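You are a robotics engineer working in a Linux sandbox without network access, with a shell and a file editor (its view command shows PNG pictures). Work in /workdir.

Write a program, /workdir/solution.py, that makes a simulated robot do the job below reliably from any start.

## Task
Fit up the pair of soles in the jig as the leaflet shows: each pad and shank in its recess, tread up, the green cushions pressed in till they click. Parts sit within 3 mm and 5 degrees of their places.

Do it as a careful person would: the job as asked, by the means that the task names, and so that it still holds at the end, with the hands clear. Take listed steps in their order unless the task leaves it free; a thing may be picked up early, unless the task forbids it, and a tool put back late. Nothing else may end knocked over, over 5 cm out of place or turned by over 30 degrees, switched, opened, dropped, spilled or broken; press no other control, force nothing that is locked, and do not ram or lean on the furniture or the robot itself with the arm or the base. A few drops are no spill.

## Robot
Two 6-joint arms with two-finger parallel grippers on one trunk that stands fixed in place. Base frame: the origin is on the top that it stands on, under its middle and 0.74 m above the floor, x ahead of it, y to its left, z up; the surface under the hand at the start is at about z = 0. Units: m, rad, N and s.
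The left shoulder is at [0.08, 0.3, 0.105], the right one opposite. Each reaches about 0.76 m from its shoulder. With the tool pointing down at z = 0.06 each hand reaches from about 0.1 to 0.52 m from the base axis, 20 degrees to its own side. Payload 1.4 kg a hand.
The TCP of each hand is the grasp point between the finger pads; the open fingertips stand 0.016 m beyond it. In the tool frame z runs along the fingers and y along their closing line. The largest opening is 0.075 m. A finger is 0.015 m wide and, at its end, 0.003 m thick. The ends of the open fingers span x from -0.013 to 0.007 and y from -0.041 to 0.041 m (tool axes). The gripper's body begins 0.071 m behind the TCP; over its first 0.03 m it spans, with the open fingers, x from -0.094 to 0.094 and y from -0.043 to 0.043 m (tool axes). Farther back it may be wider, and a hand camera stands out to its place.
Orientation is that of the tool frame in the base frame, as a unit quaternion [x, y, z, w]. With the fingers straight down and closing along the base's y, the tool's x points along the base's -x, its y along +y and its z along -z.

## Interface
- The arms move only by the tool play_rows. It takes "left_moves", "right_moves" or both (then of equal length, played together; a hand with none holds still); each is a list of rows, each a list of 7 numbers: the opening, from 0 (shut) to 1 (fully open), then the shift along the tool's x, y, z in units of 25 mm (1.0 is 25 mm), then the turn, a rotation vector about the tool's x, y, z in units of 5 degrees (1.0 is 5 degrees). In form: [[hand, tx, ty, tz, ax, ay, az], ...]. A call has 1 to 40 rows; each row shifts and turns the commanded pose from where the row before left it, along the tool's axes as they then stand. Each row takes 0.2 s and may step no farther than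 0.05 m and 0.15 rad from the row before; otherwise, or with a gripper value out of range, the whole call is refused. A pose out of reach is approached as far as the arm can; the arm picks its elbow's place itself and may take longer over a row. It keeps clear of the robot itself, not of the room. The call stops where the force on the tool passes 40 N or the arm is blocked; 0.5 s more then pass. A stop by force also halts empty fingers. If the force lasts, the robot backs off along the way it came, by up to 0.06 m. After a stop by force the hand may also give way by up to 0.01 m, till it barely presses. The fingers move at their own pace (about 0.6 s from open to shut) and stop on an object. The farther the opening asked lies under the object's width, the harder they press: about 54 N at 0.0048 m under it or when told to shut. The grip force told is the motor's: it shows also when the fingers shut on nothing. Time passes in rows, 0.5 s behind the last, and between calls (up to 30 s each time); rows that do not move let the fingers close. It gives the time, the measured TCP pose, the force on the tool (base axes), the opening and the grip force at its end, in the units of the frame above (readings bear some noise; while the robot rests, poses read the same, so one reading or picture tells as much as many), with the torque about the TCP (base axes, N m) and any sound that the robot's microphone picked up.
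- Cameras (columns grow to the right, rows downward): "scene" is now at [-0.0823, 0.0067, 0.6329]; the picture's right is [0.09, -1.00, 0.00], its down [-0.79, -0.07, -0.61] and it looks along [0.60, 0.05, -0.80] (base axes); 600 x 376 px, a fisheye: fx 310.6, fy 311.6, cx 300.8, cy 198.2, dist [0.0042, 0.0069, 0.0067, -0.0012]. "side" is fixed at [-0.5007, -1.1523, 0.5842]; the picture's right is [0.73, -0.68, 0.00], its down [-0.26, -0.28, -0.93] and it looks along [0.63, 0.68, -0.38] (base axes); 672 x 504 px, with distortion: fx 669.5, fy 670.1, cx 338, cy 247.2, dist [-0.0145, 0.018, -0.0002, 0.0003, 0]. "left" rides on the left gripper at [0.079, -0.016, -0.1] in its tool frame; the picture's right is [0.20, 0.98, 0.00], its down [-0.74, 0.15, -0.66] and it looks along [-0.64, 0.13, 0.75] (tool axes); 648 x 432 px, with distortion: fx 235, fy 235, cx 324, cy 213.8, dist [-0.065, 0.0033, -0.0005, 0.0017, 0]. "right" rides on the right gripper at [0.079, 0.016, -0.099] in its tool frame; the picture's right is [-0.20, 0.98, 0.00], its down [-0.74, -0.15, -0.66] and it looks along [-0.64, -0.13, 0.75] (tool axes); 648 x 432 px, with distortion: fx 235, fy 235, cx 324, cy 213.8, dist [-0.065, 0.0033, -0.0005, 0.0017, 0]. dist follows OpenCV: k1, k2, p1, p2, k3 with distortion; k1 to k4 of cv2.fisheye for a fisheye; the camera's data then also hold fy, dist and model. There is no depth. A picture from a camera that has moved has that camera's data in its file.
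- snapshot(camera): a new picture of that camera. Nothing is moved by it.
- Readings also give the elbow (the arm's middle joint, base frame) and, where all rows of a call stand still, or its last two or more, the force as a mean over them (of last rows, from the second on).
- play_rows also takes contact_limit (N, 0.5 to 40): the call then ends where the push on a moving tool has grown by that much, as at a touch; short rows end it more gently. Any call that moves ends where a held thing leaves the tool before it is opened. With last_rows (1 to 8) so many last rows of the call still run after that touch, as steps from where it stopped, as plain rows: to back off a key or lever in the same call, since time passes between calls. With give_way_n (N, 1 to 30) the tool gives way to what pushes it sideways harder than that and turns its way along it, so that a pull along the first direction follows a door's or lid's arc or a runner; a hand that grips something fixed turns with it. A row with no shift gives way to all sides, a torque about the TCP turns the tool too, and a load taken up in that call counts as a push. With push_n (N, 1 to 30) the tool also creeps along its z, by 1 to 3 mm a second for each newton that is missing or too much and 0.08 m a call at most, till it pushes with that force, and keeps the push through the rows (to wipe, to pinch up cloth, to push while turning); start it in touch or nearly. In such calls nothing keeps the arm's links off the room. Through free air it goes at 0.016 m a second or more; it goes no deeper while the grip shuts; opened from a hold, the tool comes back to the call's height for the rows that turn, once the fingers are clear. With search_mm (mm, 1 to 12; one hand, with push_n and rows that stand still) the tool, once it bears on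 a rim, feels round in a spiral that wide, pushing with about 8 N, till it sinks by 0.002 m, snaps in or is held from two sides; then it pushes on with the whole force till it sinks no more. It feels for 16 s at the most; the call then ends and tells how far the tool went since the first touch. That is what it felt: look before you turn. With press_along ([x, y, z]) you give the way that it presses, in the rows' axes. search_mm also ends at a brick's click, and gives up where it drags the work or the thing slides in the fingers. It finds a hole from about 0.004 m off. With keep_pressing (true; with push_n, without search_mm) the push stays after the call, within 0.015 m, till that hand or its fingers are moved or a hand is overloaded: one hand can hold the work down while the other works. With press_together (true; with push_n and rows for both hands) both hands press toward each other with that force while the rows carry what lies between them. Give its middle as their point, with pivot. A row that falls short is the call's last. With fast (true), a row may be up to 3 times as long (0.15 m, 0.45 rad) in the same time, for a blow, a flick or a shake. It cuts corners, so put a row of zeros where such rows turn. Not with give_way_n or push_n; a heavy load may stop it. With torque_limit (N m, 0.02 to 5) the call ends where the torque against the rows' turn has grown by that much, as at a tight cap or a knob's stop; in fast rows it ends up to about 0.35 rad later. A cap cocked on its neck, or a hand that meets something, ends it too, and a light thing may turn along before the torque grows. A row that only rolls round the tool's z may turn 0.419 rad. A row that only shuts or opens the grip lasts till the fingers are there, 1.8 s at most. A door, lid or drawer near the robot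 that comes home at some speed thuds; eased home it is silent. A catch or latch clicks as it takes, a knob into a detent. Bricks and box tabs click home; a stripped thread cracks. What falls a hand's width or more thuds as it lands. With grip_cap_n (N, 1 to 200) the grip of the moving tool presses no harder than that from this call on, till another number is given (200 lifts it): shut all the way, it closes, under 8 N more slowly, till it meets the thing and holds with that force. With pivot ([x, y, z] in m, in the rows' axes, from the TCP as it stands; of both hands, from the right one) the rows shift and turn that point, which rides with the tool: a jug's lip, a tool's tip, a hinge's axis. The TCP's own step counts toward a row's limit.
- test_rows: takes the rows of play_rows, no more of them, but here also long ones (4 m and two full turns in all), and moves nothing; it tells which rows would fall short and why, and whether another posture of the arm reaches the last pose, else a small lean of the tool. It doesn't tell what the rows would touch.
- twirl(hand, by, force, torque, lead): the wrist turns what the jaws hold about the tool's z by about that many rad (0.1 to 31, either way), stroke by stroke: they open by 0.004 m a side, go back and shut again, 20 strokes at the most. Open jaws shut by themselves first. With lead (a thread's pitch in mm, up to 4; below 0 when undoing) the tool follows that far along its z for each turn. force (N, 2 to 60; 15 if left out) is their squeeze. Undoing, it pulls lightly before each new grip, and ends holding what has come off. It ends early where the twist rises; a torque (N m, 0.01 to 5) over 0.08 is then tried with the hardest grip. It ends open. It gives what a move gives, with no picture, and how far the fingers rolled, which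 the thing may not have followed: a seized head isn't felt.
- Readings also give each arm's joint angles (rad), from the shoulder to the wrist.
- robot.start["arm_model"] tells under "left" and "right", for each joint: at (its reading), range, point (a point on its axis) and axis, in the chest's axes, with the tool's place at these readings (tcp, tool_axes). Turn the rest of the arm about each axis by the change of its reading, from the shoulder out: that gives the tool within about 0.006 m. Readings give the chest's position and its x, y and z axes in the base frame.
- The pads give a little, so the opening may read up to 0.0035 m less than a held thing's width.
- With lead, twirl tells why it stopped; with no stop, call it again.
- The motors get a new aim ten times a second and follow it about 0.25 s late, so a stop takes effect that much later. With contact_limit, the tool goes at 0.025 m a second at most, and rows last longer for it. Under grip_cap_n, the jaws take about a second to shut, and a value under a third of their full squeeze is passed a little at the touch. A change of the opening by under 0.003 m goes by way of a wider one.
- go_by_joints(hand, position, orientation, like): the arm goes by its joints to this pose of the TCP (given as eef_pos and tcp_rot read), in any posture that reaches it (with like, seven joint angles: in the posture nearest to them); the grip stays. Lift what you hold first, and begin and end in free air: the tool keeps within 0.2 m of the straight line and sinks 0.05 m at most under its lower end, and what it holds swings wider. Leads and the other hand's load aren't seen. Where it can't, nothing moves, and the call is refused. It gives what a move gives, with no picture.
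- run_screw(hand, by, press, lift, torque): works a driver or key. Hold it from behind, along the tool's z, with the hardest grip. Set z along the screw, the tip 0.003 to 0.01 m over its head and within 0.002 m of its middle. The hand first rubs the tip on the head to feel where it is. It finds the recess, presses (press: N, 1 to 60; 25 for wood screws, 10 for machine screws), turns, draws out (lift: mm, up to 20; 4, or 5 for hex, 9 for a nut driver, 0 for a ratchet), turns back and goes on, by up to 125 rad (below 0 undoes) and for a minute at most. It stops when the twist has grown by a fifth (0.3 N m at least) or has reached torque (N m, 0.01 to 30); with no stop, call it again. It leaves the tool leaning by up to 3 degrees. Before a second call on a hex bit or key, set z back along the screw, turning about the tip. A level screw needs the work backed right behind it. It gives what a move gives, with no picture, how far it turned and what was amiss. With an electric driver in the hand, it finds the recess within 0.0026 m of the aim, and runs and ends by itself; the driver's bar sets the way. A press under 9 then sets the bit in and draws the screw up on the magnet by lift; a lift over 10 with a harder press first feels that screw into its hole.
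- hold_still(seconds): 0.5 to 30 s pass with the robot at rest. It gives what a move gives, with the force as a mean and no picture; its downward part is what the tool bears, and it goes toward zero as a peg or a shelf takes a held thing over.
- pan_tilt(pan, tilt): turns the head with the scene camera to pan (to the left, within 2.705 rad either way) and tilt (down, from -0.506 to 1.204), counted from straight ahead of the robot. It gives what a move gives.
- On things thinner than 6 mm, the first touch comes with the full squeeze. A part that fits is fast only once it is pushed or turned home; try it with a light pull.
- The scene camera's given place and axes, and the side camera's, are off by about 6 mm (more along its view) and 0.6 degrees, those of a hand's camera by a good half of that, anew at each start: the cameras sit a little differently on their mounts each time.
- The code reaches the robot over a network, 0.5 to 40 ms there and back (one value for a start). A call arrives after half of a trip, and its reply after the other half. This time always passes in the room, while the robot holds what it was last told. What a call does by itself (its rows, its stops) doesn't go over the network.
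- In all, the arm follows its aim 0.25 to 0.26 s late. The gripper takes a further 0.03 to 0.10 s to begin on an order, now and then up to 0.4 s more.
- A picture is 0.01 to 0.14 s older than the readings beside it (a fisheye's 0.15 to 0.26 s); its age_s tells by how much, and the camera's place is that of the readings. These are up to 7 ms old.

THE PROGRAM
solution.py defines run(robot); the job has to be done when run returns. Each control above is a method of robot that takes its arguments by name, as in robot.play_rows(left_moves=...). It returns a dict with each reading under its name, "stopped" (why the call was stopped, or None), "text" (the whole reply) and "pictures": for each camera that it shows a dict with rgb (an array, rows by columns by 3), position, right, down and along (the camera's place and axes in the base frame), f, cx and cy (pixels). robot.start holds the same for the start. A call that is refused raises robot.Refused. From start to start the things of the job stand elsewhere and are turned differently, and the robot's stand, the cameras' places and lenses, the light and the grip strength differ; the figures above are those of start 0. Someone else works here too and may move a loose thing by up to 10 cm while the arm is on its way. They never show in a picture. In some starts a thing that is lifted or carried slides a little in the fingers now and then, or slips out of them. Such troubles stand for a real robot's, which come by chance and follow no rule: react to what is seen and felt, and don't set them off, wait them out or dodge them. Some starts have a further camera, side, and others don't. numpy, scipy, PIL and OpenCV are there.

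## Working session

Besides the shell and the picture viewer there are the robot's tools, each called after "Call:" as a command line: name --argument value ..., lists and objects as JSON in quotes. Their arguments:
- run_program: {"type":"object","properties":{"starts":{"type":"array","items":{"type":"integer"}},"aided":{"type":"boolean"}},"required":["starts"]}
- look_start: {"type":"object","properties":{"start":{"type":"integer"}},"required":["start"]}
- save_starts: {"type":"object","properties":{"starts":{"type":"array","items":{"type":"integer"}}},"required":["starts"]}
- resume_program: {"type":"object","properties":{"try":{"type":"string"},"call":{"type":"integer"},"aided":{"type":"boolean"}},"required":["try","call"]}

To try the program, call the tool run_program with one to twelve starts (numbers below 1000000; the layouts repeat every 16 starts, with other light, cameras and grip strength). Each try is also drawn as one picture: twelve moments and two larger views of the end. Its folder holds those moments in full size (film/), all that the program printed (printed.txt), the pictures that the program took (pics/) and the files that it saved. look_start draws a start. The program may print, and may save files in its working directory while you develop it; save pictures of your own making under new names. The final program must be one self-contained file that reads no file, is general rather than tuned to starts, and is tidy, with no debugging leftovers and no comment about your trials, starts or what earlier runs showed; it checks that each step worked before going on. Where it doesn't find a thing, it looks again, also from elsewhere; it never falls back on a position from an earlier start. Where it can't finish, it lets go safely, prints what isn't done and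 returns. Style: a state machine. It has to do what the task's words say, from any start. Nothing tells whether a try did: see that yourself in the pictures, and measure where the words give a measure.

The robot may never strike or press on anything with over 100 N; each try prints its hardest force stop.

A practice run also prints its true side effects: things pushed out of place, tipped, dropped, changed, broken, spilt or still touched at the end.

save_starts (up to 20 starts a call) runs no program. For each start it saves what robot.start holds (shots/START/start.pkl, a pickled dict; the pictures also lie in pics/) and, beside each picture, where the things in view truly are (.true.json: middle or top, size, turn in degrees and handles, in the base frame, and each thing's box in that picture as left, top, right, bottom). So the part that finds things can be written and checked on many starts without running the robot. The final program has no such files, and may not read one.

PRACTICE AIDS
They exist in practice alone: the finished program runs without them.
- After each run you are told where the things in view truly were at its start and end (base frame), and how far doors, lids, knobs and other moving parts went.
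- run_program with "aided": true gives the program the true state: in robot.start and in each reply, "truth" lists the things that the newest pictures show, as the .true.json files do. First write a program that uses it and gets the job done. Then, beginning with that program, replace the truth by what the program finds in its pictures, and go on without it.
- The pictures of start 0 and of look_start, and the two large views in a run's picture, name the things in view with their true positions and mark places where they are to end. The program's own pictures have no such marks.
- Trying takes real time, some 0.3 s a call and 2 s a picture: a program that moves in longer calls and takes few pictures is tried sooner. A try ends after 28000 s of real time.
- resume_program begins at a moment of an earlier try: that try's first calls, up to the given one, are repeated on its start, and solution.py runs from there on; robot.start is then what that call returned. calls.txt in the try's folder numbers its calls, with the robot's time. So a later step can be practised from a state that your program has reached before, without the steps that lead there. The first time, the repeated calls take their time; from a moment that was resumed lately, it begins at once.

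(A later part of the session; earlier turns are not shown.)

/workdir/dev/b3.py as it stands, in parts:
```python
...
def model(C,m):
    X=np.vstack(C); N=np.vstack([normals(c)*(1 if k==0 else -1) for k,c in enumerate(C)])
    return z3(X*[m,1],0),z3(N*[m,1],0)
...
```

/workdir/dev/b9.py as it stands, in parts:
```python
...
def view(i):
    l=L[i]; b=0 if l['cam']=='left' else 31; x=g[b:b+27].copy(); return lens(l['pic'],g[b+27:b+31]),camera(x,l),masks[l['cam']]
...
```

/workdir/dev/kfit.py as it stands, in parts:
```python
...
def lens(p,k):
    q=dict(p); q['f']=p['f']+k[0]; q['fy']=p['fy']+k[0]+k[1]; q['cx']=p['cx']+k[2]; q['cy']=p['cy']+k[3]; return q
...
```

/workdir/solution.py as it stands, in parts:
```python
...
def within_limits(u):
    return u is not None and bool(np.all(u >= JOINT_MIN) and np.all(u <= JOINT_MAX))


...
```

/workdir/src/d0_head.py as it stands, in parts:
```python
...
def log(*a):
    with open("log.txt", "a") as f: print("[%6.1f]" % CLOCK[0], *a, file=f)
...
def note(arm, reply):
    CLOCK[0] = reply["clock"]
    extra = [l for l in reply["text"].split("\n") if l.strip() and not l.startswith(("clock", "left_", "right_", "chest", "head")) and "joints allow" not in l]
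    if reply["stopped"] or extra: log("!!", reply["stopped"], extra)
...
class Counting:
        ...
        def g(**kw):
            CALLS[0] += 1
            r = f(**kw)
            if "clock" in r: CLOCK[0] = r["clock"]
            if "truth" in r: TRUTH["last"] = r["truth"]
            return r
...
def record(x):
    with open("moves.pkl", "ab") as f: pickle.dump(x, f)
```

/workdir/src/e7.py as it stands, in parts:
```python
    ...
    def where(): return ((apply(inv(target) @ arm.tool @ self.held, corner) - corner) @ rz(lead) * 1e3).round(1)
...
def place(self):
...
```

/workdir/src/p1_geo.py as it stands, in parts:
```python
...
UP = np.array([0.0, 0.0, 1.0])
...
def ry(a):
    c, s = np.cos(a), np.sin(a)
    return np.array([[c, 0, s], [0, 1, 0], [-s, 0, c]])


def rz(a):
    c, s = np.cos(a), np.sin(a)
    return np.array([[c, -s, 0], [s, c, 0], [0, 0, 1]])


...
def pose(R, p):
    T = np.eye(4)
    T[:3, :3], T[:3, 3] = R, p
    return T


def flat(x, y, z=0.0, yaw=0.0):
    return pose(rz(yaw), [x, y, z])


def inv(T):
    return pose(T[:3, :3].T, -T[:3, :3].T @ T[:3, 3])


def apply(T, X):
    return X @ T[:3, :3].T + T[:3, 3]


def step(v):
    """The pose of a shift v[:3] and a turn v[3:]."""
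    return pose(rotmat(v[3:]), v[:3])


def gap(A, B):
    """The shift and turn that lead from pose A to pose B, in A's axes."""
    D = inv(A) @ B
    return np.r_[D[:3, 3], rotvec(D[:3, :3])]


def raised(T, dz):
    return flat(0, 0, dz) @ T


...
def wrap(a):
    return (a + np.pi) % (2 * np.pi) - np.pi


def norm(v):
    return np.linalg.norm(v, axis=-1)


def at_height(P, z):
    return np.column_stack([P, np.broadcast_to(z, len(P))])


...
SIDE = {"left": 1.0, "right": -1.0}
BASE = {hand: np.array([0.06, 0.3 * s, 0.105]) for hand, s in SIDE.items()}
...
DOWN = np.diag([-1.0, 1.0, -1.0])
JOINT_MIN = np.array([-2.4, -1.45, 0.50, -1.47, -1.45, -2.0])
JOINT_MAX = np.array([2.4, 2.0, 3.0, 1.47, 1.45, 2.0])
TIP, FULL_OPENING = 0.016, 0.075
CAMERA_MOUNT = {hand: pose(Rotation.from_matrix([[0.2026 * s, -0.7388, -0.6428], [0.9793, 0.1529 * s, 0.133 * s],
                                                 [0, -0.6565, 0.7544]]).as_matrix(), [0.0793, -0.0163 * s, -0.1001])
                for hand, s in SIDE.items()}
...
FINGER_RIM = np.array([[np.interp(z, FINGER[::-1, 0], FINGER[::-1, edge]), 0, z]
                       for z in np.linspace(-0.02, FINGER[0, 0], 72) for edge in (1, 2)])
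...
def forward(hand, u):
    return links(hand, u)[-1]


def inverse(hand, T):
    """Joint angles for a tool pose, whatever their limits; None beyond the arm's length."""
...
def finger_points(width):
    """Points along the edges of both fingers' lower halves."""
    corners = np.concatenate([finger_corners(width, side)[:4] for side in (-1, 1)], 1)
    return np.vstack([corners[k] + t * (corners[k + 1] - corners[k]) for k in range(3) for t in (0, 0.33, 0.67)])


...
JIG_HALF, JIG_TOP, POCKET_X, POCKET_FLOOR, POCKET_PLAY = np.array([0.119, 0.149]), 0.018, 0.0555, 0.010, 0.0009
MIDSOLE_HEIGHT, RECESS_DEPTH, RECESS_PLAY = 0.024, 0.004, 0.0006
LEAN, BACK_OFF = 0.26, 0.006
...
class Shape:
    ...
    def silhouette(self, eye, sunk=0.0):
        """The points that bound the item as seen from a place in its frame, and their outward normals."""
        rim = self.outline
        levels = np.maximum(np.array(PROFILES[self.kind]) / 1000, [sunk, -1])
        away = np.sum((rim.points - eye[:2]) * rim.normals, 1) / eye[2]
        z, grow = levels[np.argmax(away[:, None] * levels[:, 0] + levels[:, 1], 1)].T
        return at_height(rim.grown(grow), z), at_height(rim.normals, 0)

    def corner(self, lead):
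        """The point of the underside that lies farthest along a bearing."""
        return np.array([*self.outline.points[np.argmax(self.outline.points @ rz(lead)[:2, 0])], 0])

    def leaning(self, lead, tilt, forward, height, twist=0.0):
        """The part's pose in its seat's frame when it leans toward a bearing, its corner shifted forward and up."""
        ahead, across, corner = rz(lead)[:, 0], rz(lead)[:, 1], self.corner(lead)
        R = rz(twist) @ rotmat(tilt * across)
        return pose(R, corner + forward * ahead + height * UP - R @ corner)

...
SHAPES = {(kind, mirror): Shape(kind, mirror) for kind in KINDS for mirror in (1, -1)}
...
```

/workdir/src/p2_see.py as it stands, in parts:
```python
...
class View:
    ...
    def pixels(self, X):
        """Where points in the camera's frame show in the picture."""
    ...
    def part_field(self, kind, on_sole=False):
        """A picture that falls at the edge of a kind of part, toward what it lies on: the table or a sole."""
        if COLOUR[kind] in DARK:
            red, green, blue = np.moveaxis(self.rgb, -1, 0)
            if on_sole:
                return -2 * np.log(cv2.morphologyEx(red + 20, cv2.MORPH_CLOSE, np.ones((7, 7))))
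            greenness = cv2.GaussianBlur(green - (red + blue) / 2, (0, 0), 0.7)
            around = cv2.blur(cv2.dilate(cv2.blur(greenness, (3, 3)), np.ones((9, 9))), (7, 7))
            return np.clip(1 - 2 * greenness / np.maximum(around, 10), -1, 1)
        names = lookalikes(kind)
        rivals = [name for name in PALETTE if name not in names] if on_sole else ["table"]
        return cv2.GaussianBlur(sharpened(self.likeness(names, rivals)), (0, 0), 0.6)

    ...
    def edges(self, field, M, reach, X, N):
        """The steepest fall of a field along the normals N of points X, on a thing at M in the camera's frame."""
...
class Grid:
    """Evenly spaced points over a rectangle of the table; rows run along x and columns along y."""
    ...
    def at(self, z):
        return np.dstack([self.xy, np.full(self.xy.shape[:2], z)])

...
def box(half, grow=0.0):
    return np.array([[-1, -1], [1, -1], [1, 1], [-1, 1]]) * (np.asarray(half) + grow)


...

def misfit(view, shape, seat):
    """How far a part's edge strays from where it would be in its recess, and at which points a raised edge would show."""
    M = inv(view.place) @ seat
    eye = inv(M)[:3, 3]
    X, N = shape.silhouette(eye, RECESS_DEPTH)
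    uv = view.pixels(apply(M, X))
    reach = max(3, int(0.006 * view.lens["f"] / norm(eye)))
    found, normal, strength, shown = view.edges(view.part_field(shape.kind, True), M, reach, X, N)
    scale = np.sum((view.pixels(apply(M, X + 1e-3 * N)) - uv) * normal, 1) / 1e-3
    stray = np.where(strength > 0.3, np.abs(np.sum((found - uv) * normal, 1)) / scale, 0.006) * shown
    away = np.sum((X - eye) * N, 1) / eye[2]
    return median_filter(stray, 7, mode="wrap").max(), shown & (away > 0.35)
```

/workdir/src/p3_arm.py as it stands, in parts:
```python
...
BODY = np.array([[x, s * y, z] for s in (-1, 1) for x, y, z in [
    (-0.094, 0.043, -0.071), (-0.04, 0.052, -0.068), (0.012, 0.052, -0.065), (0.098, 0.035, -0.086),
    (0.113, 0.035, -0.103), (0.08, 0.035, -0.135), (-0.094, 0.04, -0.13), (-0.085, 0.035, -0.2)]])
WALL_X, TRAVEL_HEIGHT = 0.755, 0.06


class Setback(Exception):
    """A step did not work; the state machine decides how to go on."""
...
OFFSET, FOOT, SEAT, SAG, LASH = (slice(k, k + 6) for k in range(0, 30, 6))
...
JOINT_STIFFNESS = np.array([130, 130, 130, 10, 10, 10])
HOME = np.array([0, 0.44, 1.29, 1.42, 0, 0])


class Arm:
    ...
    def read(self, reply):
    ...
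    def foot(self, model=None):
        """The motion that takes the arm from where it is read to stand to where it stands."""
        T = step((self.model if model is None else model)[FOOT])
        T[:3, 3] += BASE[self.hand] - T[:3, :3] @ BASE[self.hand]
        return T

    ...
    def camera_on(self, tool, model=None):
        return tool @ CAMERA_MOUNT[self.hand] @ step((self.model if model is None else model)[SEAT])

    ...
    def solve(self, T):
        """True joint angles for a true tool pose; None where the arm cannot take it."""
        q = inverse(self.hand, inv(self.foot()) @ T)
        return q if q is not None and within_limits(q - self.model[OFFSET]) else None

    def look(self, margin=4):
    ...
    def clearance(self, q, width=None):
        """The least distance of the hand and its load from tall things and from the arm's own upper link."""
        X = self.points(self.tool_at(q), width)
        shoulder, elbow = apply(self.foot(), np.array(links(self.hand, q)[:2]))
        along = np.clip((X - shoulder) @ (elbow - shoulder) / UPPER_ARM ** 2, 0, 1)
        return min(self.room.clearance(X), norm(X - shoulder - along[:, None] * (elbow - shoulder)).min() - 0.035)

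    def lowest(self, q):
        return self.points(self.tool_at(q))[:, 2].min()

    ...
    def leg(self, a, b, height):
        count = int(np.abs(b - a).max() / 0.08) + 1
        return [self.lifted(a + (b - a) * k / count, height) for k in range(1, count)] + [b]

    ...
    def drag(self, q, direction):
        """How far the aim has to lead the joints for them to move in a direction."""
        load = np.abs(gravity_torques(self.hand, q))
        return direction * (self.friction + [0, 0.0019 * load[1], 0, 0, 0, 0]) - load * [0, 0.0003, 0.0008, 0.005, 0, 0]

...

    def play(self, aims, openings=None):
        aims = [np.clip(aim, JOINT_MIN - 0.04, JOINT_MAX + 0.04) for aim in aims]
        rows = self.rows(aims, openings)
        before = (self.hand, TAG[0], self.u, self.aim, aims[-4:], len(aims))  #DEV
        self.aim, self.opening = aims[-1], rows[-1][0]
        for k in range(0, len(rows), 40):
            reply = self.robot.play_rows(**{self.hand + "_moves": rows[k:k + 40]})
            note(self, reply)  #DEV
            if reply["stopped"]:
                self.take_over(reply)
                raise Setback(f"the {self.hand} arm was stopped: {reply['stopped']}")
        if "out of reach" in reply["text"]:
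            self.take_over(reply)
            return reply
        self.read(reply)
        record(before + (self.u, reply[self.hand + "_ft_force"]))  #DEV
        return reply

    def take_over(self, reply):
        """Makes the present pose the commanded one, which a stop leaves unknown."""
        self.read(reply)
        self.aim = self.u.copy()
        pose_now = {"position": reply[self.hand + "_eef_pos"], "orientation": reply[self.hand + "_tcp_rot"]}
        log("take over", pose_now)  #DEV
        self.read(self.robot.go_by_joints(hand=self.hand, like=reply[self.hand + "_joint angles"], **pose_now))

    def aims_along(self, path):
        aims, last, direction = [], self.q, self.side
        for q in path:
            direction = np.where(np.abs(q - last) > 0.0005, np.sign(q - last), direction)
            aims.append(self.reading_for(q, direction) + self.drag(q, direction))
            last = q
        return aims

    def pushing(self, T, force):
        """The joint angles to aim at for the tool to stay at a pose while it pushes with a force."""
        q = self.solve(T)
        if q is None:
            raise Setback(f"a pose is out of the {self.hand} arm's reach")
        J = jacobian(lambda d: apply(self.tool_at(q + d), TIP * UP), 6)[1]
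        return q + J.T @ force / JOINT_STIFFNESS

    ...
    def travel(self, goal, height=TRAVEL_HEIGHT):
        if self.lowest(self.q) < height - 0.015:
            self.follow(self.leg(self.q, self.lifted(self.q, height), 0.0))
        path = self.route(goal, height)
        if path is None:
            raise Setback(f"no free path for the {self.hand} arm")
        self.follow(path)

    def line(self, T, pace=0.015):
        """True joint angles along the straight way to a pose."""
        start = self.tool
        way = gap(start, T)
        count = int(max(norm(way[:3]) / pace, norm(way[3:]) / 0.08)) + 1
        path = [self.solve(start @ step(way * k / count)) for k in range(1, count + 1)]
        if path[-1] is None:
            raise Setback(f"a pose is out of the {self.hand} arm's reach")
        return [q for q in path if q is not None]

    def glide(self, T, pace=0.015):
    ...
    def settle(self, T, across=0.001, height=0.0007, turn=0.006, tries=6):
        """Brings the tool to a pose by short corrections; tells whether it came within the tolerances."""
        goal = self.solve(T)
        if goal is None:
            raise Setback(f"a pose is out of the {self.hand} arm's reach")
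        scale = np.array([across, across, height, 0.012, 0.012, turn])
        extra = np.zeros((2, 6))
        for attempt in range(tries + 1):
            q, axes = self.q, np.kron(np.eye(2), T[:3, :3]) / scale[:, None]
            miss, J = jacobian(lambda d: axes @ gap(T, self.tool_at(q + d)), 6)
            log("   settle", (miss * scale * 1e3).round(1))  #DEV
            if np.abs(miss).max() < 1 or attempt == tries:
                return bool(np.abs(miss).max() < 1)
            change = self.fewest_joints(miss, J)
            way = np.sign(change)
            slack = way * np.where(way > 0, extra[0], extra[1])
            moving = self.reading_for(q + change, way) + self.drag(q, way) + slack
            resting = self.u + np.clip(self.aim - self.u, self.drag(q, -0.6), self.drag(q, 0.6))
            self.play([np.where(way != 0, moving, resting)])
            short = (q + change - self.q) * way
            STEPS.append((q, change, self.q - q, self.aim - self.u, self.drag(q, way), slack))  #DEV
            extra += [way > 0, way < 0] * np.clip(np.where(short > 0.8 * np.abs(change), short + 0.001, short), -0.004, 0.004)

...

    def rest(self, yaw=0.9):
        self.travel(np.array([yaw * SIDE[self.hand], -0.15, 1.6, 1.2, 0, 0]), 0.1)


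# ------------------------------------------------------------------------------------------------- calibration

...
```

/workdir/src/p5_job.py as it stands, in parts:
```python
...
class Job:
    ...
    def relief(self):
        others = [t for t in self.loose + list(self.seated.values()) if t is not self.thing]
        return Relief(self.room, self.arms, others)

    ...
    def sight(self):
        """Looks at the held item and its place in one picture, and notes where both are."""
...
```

View /workdir/v/a.png

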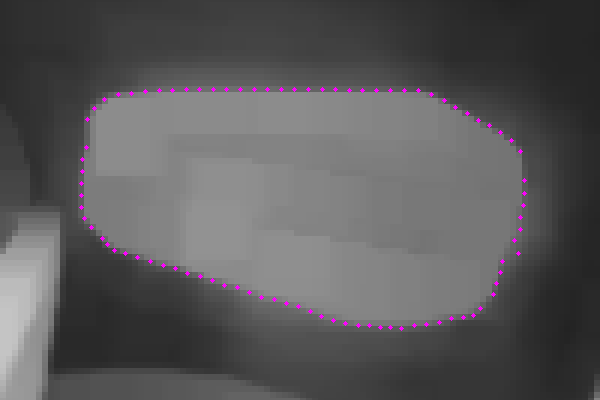

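```bash
cd /workdir; cp -r src src_bak2; python - <<'EOF'
p='/workdir/src/p2_see.py'; s=open(p).read()
s=s.replace("return -2 * np.log(cv2.morphologyEx","return -4 * np.log(cv2.morphologyEx")
old=s[s.index("def misfit(view"):]
new='''def misfit(view, shape, seat):
    """How far a part's edge strays from where it would be in its recess, and how much of that edge is in sight."""
    M = inv(view.place) @ seat
    eye = inv(M)[:3, 3]
    X, N = shape.silhouette(eye, RECESS_DEPTH)
    uv = view.pixels(apply(M, X))
    reach = max(3, int(0.006 * view.lens["f"] / norm(eye)))
    found, normal, strength, shown = view.edges(view.part_field(shape.kind, True), M, reach, X, N)
    scale = np.maximum(np.sum((view.pixels(apply(M, X + 1e-3 * N)) - uv) * normal, 1) / 1e-3, 1)
    stray = np.where(strength > 0.3, np.abs(np.sum((found - uv) * normal, 1)) / scale, 0.006) * shown
    return median_filter(stray, 9, mode="wrap").max(), shown.mean()
'''
s=s.replace(old,new); open(p,'w').write(s)

p='/workdir/src/p3_arm.py'; s=open(p).read()
s=s.replace('''        return q if q is not None and within_limits(q - self.model[OFFSET]) else None
''','''        return q if q is not None and self.slack(q) >= 0 else None

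    def slack(self, q):
        """How far the nearest joint is from its limit."""
        return np.minimum(q - self.model[OFFSET] - JOINT_MIN, JOINT_MAX + self.model[OFFSET] - q).min()

    def reach(self, T):
        q = self.solve(T)
        if q is None:
            raise Setback(f"a pose is out of the {self.hand} arm's reach")
        return q
''')
s=s.replace('''        """The least distance of the hand and its load from tall things and from the arm's own upper link."""''','''        """The least distance of the hand and its load from tall things, the arm's upper link and the other arm."""''')
s=s.replace('''        return min(self.room.clearance(X), norm(X - shoulder - along[:, None] * (elbow - shoulder)).min() - 0.035)
''','''        return min(self.room.clearance(X), norm(X - shoulder - along[:, None] * (elbow - shoulder)).min() - 0.035,
                   norm(X[:, :2] - BASE[self.hand][:2] * [1, -1]).min() - 0.055)
''')
s=s.replace('''        count = int(np.abs(b - a).max() / 0.08) + 1
''','''        way = gap(forward(self.hand, a), forward(self.hand, a + (b - a) / 20)) * 20
        count = int(max(norm(b - a) / 0.13, norm(way[3:]) / 0.12, norm(way[:3]) / 0.038)) + 1
''')
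old=s[s.index("    def play(self, aims"):s.index("    def aims_along")]
new='''    def play(self, aims, openings=None):
        aims = [np.clip(aim, JOINT_MIN - 0.03, JOINT_MAX + 0.03) for aim in aims]
        rows = self.rows(aims, openings)
        before = (self.hand, TAG[0], self.u, self.aim, aims[-4:], len(aims))  #DEV
        for k in range(0, len(rows), 40):
            reply = self.robot.play_rows(**{self.hand + "_moves": rows[k:k + 40]})
            note(self, reply)  #DEV
            if reply["stopped"] or "out of reach" in reply["text"]:
                self.take_over(reply)
                raise Setback(f"the {self.hand} arm fell short: {reply['stopped'] or 'out of reach'}")
        self.aim, self.opening = aims[-1], rows[-1][0]
        self.read(reply)
        record(before + (self.u, reply[self.hand + "_ft_force"]))  #DEV
        return reply

    def take_over(self, reply):
        """Goes by the joints to a pose a little higher, because a stop leaves the commanded pose unknown."""
        self.read(reply)
        aim = self.aim = self.u.copy()
        higher = inverse(self.hand, raised(forward(self.hand, aim), 0.025))
        aim = np.clip(aim - [0, 0.04, 0, 0, 0, 0] if higher is None else higher, JOINT_MIN, JOINT_MAX)
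        T = forward(self.hand, aim)
        log("take over", self.u, aim)  #DEV
        reply = self.robot.go_by_joints(hand=self.hand, position=T[:3, 3].tolist(), like=reply[self.hand + "_joint angles"],
                                        orientation=Rotation.from_matrix(T[:3, :3]).as_quat().tolist())
        note(self, reply)  #DEV
        self.aim = aim
        self.read(reply)
        log("   now", self.u - aim)  #DEV

'''
s=s.replace(old,new)
s=s.replace('''        q = self.solve(T)
        if q is None:
            raise Setback(f"a pose is out of the {self.hand} arm's reach")
        J = jacobian''','''        q = self.reach(T)
        J = jacobian''')
s=s.replace('''        path = [self.solve(start @ step(way * k / count)) for k in range(1, count + 1)]
        if path[-1] is None:
            raise Setback(f"a pose is out of the {self.hand} arm's reach")
        return [q for q in path if q is not None]
''','''        path = [self.solve(start @ step(way * k / count)) for k in range(1, count)]
        return [q for q in path if q is not None] + [self.reach(T)]
''')
s=s.replace('''        goal = self.solve(T)
        if goal is None:
            raise Setback(f"a pose is out of the {self.hand} arm's reach")
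        scale =''','''        scale =''')
s=s.replace('''            STEPS.append((q, change, self.q - q, self.aim - self.u, self.drag(q, way), slack))  #DEV
''','')
old=s[s.index("    def rest(self"):s.index("# ------------------------------------------------------------------------------------------------- calibration")]
new='''    def rest(self, yaw=REST_YAW):
        """Folds the arm and turns it to its own side."""
        self.travel(np.array([yaw * SIDE[self.hand], 0.0, 1.65, 1.3, 0, 0]), 0.1)

    def park(self):
        """Turns the arm to the back, where it hides the least of the table from the head."""
        self.rest(2.3)
        self.travel(np.array([2.3 * SIDE[self.hand], 0.45, 1.25, 1.35, 0, 0]), 0.1)


'''
s=s.replace(old,new)
s=s.replace("HOME = np.array([0, 0.44, 1.29, 1.42, 0, 0])\n","HOME, REST_YAW = np.array([0, 0.44, 1.29, 1.42, 0, 0]), 1.35\n")
open(p,'w').write(s)
EOF
cat > src/p4_plan.py <<'EOF'
# ---------------------------------------------------------------------------------------------------- planning

class Thing:
    """An item on the table or the jig. Its shape is None until a close look has told how it lies."""

    def __init__(self, kind, T, shape=None):
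        self.kind, self.pose, self.shape = kind, T, shape
        self.moves = 0

    @property
    def xy(self):
        return self.pose[:2, 3]

    @property
    def top(self):
        return self.pose[:3, 3] + SHAPES[self.kind, 1].height * UP

    @property
    def on_table(self):
        return self.pose[2, 3] < 0.006

    def footprint(self):
        if self.shape is None:
            angles = np.arange(16) * np.pi / 8
            return self.xy + (SHAPES[self.kind, 1].radius + 0.005) * np.column_stack([np.cos(angles), np.sin(angles)])
        return apply(self.pose, at_height(self.shape.outline.points, 0))[:, :2]


class Relief:
    """A map of how high things stand on the table."""

    def __init__(self, room, arms, things):
        self.room, self.low, self.spacing = room, np.array([-0.2, -1.1]), 0.002
        self.heights = np.zeros((550, 1100), np.float32)
        areas = [(apply(room.jig, at_height(box(JIG_HALF), 0))[:, :2], JIG_TOP)]
        areas += [(apply(arm.foot(), BASE[arm.hand])[:2] + box(BASE_PLATE_HALF), 0.02) for arm in arms.values()]
        areas += [(thing.footprint(), thing.top[2]) for thing in things]
        for points, height in sorted(areas, key=lambda area: area[1]):
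            cv2.fillPoly(self.heights, [np.int32(16 * (points - self.low)[:, ::-1] / self.spacing)], height, shift=4)
        self.padded = cv2.dilate(self.heights, np.ones((3, 3)))
        self.distances = cv2.distanceTransform(np.uint8(self.heights == 0), cv2.DIST_L2, 5) * self.spacing

    def cells(self, X):
        index = np.int32((X[..., :2] - self.low) / self.spacing + 0.5)
        return np.clip(index[..., 0], 0, 549), np.clip(index[..., 1], 0, 1099)

    def headroom(self, X):
        return np.min(X[:, 2] - self.padded[self.cells(X)])

    def space(self, X):
        """How far points are from anything else on the table and from its ends."""
        sideways = TABLE_HALF - np.abs(X[:, 1] - self.room.jig[1, 3])
        return min(self.distances[self.cells(X)].min(), self.room.clearance(X), sideways.min(), X[:, 0].min())

    def free_places(self, shape, start, goal):
        """Poses on the table with room around an item, those nearest to the way between two points first."""
        rim = at_height(np.vstack([shape.outline.points[::4], 0.5 * shape.outline.points[::8]]), 0)
        spots = Grid((0.14, -0.7), (0.53, 0.71), 0.02).at(0.0).reshape(-1, 3)
        for spot in spots[np.argsort(norm(spots[:, :2] - start) + norm(spots[:, :2] - goal))]:
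            if self.space(spot[None]) > 0.04:
                for yaw in np.radians(np.arange(0, 360, 20)):
                    T = flat(*spot, yaw)
                    if self.space(apply(T, rim)) > 0.018:
                        yield T


def hover(tool, height):
    """A tool pose drawn back by a height, partly along the fingers."""
    way = UP - tool[:3, 2]
    return pose(tool[:3, :3], tool[:3, 3] + height * way / way[2])


def awkwardness(arm, tool, width, least_height=0.035):
    """How awkward it is to come down to a tool pose; infinite where it cannot be done."""
    q = arm.solve(tool)
    if q is None or arm.slack(q) < 0.04 or arm.solve(hover(tool, 0.035)) is None:
        return np.inf
    clearance = arm.clearance(q, width)
    if apply(tool, BODY)[:, 2].min() < least_height or clearance < 0.015:
        return np.inf
    return 0.02 / arm.slack(q) + 0.1 * abs(q[5]) + max(0.0, 1.0 - q[2]) + max(0.0, 0.04 - clearance) / 0.02


class Grasp:
    """One way for an arm to hold an item: the tool's pose in the item's frame."""

    def __init__(self, arm, shape, grip, flip, tilt, spare):
        point, angle, self.width = grip
        self.arm, self.shape, self.tilt = arm, shape, tilt
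        R = rz(angle - np.pi / 2 + flip) @ ry(tilt) @ DOWN
        rim = FINGER_RIM @ R.T
        height = 0.0125 if shape.kind == "midsole" else 0.0035
        touching = rim[rim[:, 2] - rim[:, 2].min() < shape.height - height]
        middle = (touching.min(0) + touching.max(0)) / 2
        self.tool = pose(R, np.array([*point, height]) - [*middle[:2], rim[:, 2].min()])
        self.opening = min(self.width + spare, FULL_OPENING)
        self.points = np.vstack([finger_points(self.opening - 0.004), finger_points(self.opening + 0.002), BODY])

    def strain(self, T, relief=None):
        """How awkward the grasp is with the item at a pose; infinite where it cannot be done."""
        tool = T @ self.tool
        strain = awkwardness(self.arm, tool, self.opening, 0.03 + T[2, 3])
        if np.isfinite(strain) and relief is not None and relief.headroom(apply(tool, self.points)) < 0.0005:
            return np.inf
        return strain + 2 * abs(self.tilt)

    def strain_in_place(self, place):
        strain = self.strain(place) if abs(self.tilt) < 0.4 else np.inf
        if self.shape.kind == "midsole" or not np.isfinite(strain):
            return strain
        leads = rank_leads(self.arm, self.shape, inv(self.tool), self.width, place)
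        return strain + (0.004 - leads[0][0]) / 0.002 if leads else np.inf


def grasps(arms, thing):
    spare = 0.02 if thing.on_table or thing.kind == "midsole" else 0.01
    return [Grasp(arm, thing.shape, grip, flip, tilt, spare) for tilt in np.radians([0, -10, 10, -20, 20, -30, 30, -40])
            for grip in thing.shape.grips for arm in arms.values() for flip in (0, np.pi)]


def rank_leads(arm, shape, held, width, place):
    """Well-spaced bearings along which a held part can go corner first into its recess, best first, with their merits.

    A bearing is the better, the more leeway its corner has, the deeper the fingertips let it dip, and the less
    leverage it has to turn the part in the fingers.
    """
    tool = inv(held)
    tips = apply(tool, finger_points(width))
    options, ranked = [], []
    for lead, leeway in shape.leeways.items():
        stages = [shape.leaning(lead, LEAN, forward, height) for forward, height in
                  ((-BACK_OFF, 0), (-BACK_OFF, 0.017), (0.004, 0))]
        shallow = max(0.0, RECESS_DEPTH - apply(stages[0], tips)[:, 2].min())
        merit = leeway - 1.5 * shallow - 0.06 * abs(apply(held, shape.corner(lead))[0])
        postures = (arm.solve(place @ T @ tool) for T in stages)
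        if merit > 0 and all(q is not None and arm.slack(q) > 0.01 and arm.clearance(q, width) > 0.008 for q in postures):
            options.append((merit, lead))
    for merit, lead in sorted(options, reverse=True):
        if all(abs(wrap(lead - other)) > 0.7 for _, other in ranked):
            ranked.append((merit, lead))
    return ranked


def plan_move(arms, thing, place, relief):
    """A grasp and a pose to take a thing to: its place if one grasp will do, else a free spot on the way."""
    every = grasps(arms, thing)
    at_start = {g: g.strain(thing.pose, relief) for g in every}
    first = sorted((g for g in every if np.isfinite(at_start[g])), key=at_start.get)
    if not first:
        return None, None
    at_place = {g: g.strain_in_place(place) for g in every}
    second = sorted((g for g in every if np.isfinite(at_place[g])), key=at_place.get)
    if not second:
        raise Setback(f"neither arm can put the {thing.shape.name} in its place")
    good = [g for g in second if at_place[g] < at_place[second[0]] + 1 + thing.moves]
    direct = [g for g in good if g in first and g.arm.solve(thing.pose @ g.tool)[2] > 0.9]
    if direct and (thing.on_table or thing.kind == "midsole"):
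        return min(direct, key=lambda g: at_start[g] + at_place[g]), place
    options = []
    for T in relief.free_places(thing.shape, thing.xy, place[:2, 3]):
        onward = min(g.strain(T, relief) + at_place[g] for g in good[:4])
        if np.isfinite(onward):
            grasp = min(first[:8], key=lambda g: g.strain(T, relief) + at_start[g])
            cost = grasp.strain(T, relief) + at_start[grasp] + onward
            if np.isfinite(cost):
                options.append((cost, grasp, T))
        if len(options) == 80:
            break
    return min(options, key=lambda option: option[0])[1:] if options else (None, None)


def fingertips_on(arm, point, tilt, roll=0.0):
    """The tool's pose with the shut fingertips on a point, slanting away from the arm's base by a tilt."""
    x, y = point[:2] - BASE[arm.hand][:2]
    R = rz(np.arctan2(y, x)) @ ry(-tilt) @ DOWN @ rz(roll)
    return pose(R, point - TIP * R[:, 2])


def plan_drag(arms, thing, relief):
    """An arm, its tool's pose on top of a thing, and a shift that drags the thing to where it can be gripped."""
    rim, every, options = at_height(thing.footprint(), thing.pose[2, 3]), grasps(arms, thing), []
    points = np.vstack([finger_points(0.0), BODY])
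    touches = [(arm, fingertips_on(arm, thing.top, tilt, roll), abs(tilt)) for arm in arms.values()
               for tilt in (0.19, -0.2, 0.45, 0.65, 0.8, 0.95) for roll in (0, np.pi / 2, -np.pi / 2)]
    for bearing, distance in itertools.product(np.radians(np.arange(0, 360, 20)), (0.05, 0.09, 0.13)):
        shift = distance * rz(bearing)[:, 0]
        space = min(relief.space(rim + shift * k) for k in (0.4, 0.7, 1))
        onward = min(g.strain(flat(*shift) @ thing.pose, relief) for g in every) if space > 0 else np.inf
        for arm, tool, tilt in touches if np.isfinite(onward) else []:
            ends = (tool, flat(*shift) @ tool)
            if all(relief.headroom(apply(T, points)) > 0.002 for T in ends):
                cost = sum(awkwardness(arm, T, 0.0, 0.012) for T in ends) + 2 * tilt
                options.append((cost + onward + 0.005 / space + 5 * distance, arm, tool, shift))
    best = min(options, key=lambda option: option[0], default=(np.inf,))
    if not np.isfinite(best[0]):
        raise Setback(f"neither arm can get at the {thing.shape.name}")
    return best[1:]


def viewpoints(arms, target, distance):
    """Arms and joint angles with which a hand camera has a clear view of a point, best first, each from another side."""
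    options, ranked = [], []
    for arm, tilt, roll, aside, farther in itertools.product(arms.values(), (0, 0.25, 0.5, 0.7, -0.25, -0.5),
                                                             (0, 0.8, -0.8, 1.6, -1.6), (0, 0.5, -0.5), (1, 1.25, 1.55)):
        R, ray = fingertips_on(arm, target, tilt, roll)[:3, :3], np.array([aside, -0.38, 1])
        T = pose(R, target - R @ apply(CAMERA_MOUNT[arm.hand], ray * distance * farther / norm(ray)))
        q = arm.solve(T)
        if q is not None and arm.clearance(q, FULL_OPENING) > 0.025 and arm.lowest(q) > max(0.055, target[2] + 0.025):
            eye = arm.camera_on(T)[:3, 3] - target
            cost = 10 * norm(eye) + 2 * norm(eye[:2]) / eye[2] + 0.5 * abs(aside) + 0.3 * np.abs(q - arm.q).max()
            options.append((cost + 0.1 * abs(roll) + max(0.0, 1.3 - q[2]), eye, arm, q))
    for _, eye, arm, q in sorted(options, key=lambda option: option[0]):
        if all(norm(eye - other) > 0.4 * distance for other, _, _ in ranked):
            ranked.append((eye, arm, q))
    return [(arm, q) for _, arm, q in ranked]


EOF
python - <<'EOF'
p='/workdir/src/p3_arm.py'; s=open(p).read()
s=s.replace("WALL_X, TRAVEL_HEIGHT = 0.755, 0.06\n","WALL_X, TABLE_HALF, BASE_PLATE_HALF, TRAVEL_HEIGHT = 0.755, 0.72, (0.04, 0.105), 0.06\n")
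open(p,'w').write(s)
EOF
cat dev/y12.py | head -30; grep -n "AFTER\|base \|held " runs/015_start5/log.txt | head -20; head -5 runs/006_start5/log.txt; grep -h "things" runs/00[56]*/log.txt | cut -c1-700
```

```text
from ld import *
ims=[]
for s in (1,4,6,12):
    run=f'005_start{s}'; K=kept(run); st=pickle.load(open(f'../shots/{s}/start.pkl','rb')); T=truth(s)
    class R: start=st
    job=Job(R); views=[kview(k) for k in K[:3]]; _,J=spot_jig(views[1],Grid((0.1,-0.55),(0.62,0.55),0.006)); state=pickle.load(open(f'../runs/{run}/cal.pkl','rb'))[0]
    job.room.jig=flat(state[54],state[55],0,state[56]); view=views[1]
    for k,a in enumerate(job.arms.values()): a.u=np.array([1.9*SIDE[a.hand],-0.15,1.6,1.2,0,0]); a.model[6:9]=state[27*k+6:27*k+9]
    fit = Fit(view, view.rgb[..., 0], J, pocket_edges(), (4, 3, 2, 2), (0.01, 0.01, 0.006, 0.003, 0.003, 0.03), 4)
    seat = inv(view.place) @ job.room.jig @ inv(fit.pose) @ view.place; print(fit.support,gap(np.eye(4),seat)*1e3)
    for v in views: v.place=v.place@seat
    job.room.leaflet=spot_leaflet(views[1],job.room.jig); print(job.room.leaflet[:2,3],[t['centre'] for t in T if t['name']=='leaflet'])
    t0=time.time(); import ld; ld.log=lambda *a:None; th=job.spot_things(views); print(time.time()-t0,len(th))
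    print([(t.kind[:3],min((round(1e3*norm(t.xy-x['centre'][:2])),t.kind in x['name']) for x in T)) for t in th])
    for v in views: im=np.array(v.lens['rgb']); im[v.hidden>0]//=2; im[v.hidden>0,0]+=100; ims.append(im)
montage(ims,3,'../v/a.png')
17:[ 197.4]    held 0.95 0.39 [-0.  -0.   0.  -0.  -0.   0.2]
18:[ 197.4]    base 0.98 0.26 [-0.2  0.2  0.6 -0.2  0.6  0.2]
21:[ 212.4] AFTER 0.97 0.65 [ 0.9  0.4 -0.5  0.9 -2.2  2.3]
37:[ 239.8]    held 0.88 0.4 [-0.  -0.   0.   0.   0.  -0.6]
38:[ 239.8]    base 0.0 0.0 [-0.  0.  0. -0. -0.  0.]
41:[ 254.5] AFTER 0.96 0.67 [ 0.6  0.9  0.   2.9 -1.1 -7.8]
72:[ 300.1]    held 0.42 0.69 [ -0.5   2.4   0.   -0.   -0.  -37.3]
73:[ 300.1]    base 0.15 0.83 [-0.5  0.3  0.1  0.3 -0.   1.8]
80:[ 305.0]    held 0.0 0.67 [-0.  0.  0.  0.  0.  0.]
81:[ 305.0]    base 0.14 0.84 [-0.2  0.4 -0.2  0.1 -0.   0.6]
89:[ 309.9]    held 0.0 0.67 [-0. -0.  0. -0.  0. -0.]
90:[ 309.9]    base 0.12 0.81 [-0.1  0.2 -0.2  0.2 -0.   2.7]
98:[ 314.8]    held 0.0 0.67 [ 0. -0.  0.  0.  0.  0.]
99:[ 314.8]    base 0.13 0.81 [-0.3  0.8 -0.1  0.1 -0.1  5.1]
107:[ 319.7]    held 0.0 0.67 [-0.  0.  0. -0.  0. -0.]
108:[ 319.7]    base 0.12 0.82 [-0.1  0.3 -0.1 -0.3 -0.1  3.7]
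116:[ 324.7]    held 0.0 0.67 [-0. -0.  0. -0. -0.  0.]
117:[ 324.7]    base 0.12 0.81 [ 0.   0.4 -0.6 -0.3 -0.1  2.6]
122:[ 327.4]    held 0.0 0.67 [-0.  0.  0. -0.  0. -0.]
123:[ 327.4]    base 0.12 0.81 [-0.   0.4 -0.4 -0.3 -0.1  6. ]
[  14.0]    pic 0 
[  16.5]    pic 1 
[  19.2]    pic 2 
[  19.2]    surprise 0.0
[  19.2]    surprise 0.0
[ 165.8] things [('cushion', 0.245, -0.311), ('cushion', 0.525, 0.409), ('toe pad', 0.134, 0.062), ('toe pad', 0.15, -0.077), ('inner pad', 0.151, 0.262), ('inner pad', 0.498, -0.311), ('outer pad', 0.271, -0.389), ('outer pad', 0.528, 0.343), ('heel pad', 0.172, -0.211), ('shank', 0.249, 0.215), ('shank', 0.349, -0.45), ('heel pad', 0.377, 0.347), ('shank', 0.428, 0.548), ('shank', 0.107, -0.621), ('midsole', 0.358, -0.209), ('midsole', 0.374, 0.225)]
[ 164.7] things [('cushion', 0.465, -0.475), ('cushion', 0.486, 0.317), ('toe pad', 0.367, -0.433), ('toe pad', 0.367, 0.449), ('inner pad', 0.117, 0.191), ('inner pad', 0.629, -0.419), ('outer pad', 0.465, 0.226), ('heel pad', 0.031, 0.359), ('shank', 0.264, -0.411), ('heel pad', 0.299, 0.304), ('heel pad', 0.366, -0.53), ('shank', 0.627, 0.239), ('shank', 0.226, -0.253), ('shank', 0.244, 0.115), ('midsole', 0.347, -0.289), ('midsole', 0.373, 0.124)]
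[ 163.0] things [('cushion', 0.295, 0.396), ('cushion', 0.362, -0.352), ('toe pad', 0.173, 0.248), ('toe pad', 0.43, -0.514), ('inner pad', 0.36, 0.244), ('inner pad', 0.525, -0.416), ('outer pad', 0.405, -0.421), ('outer pad', 0.443, 0.273), ('heel pad', 0.254, -0.368), ('shank', 0.259, -0.244), ('shank', 0.286, 0.269), ('heel pad', 0.48, 0.434), ('heel pad', 0.03, -0.275), ('heel pad', 0.029, -0.239), ('midsole', 0.371, -0.264), ('midsole', 0.369, 0.124)]
```

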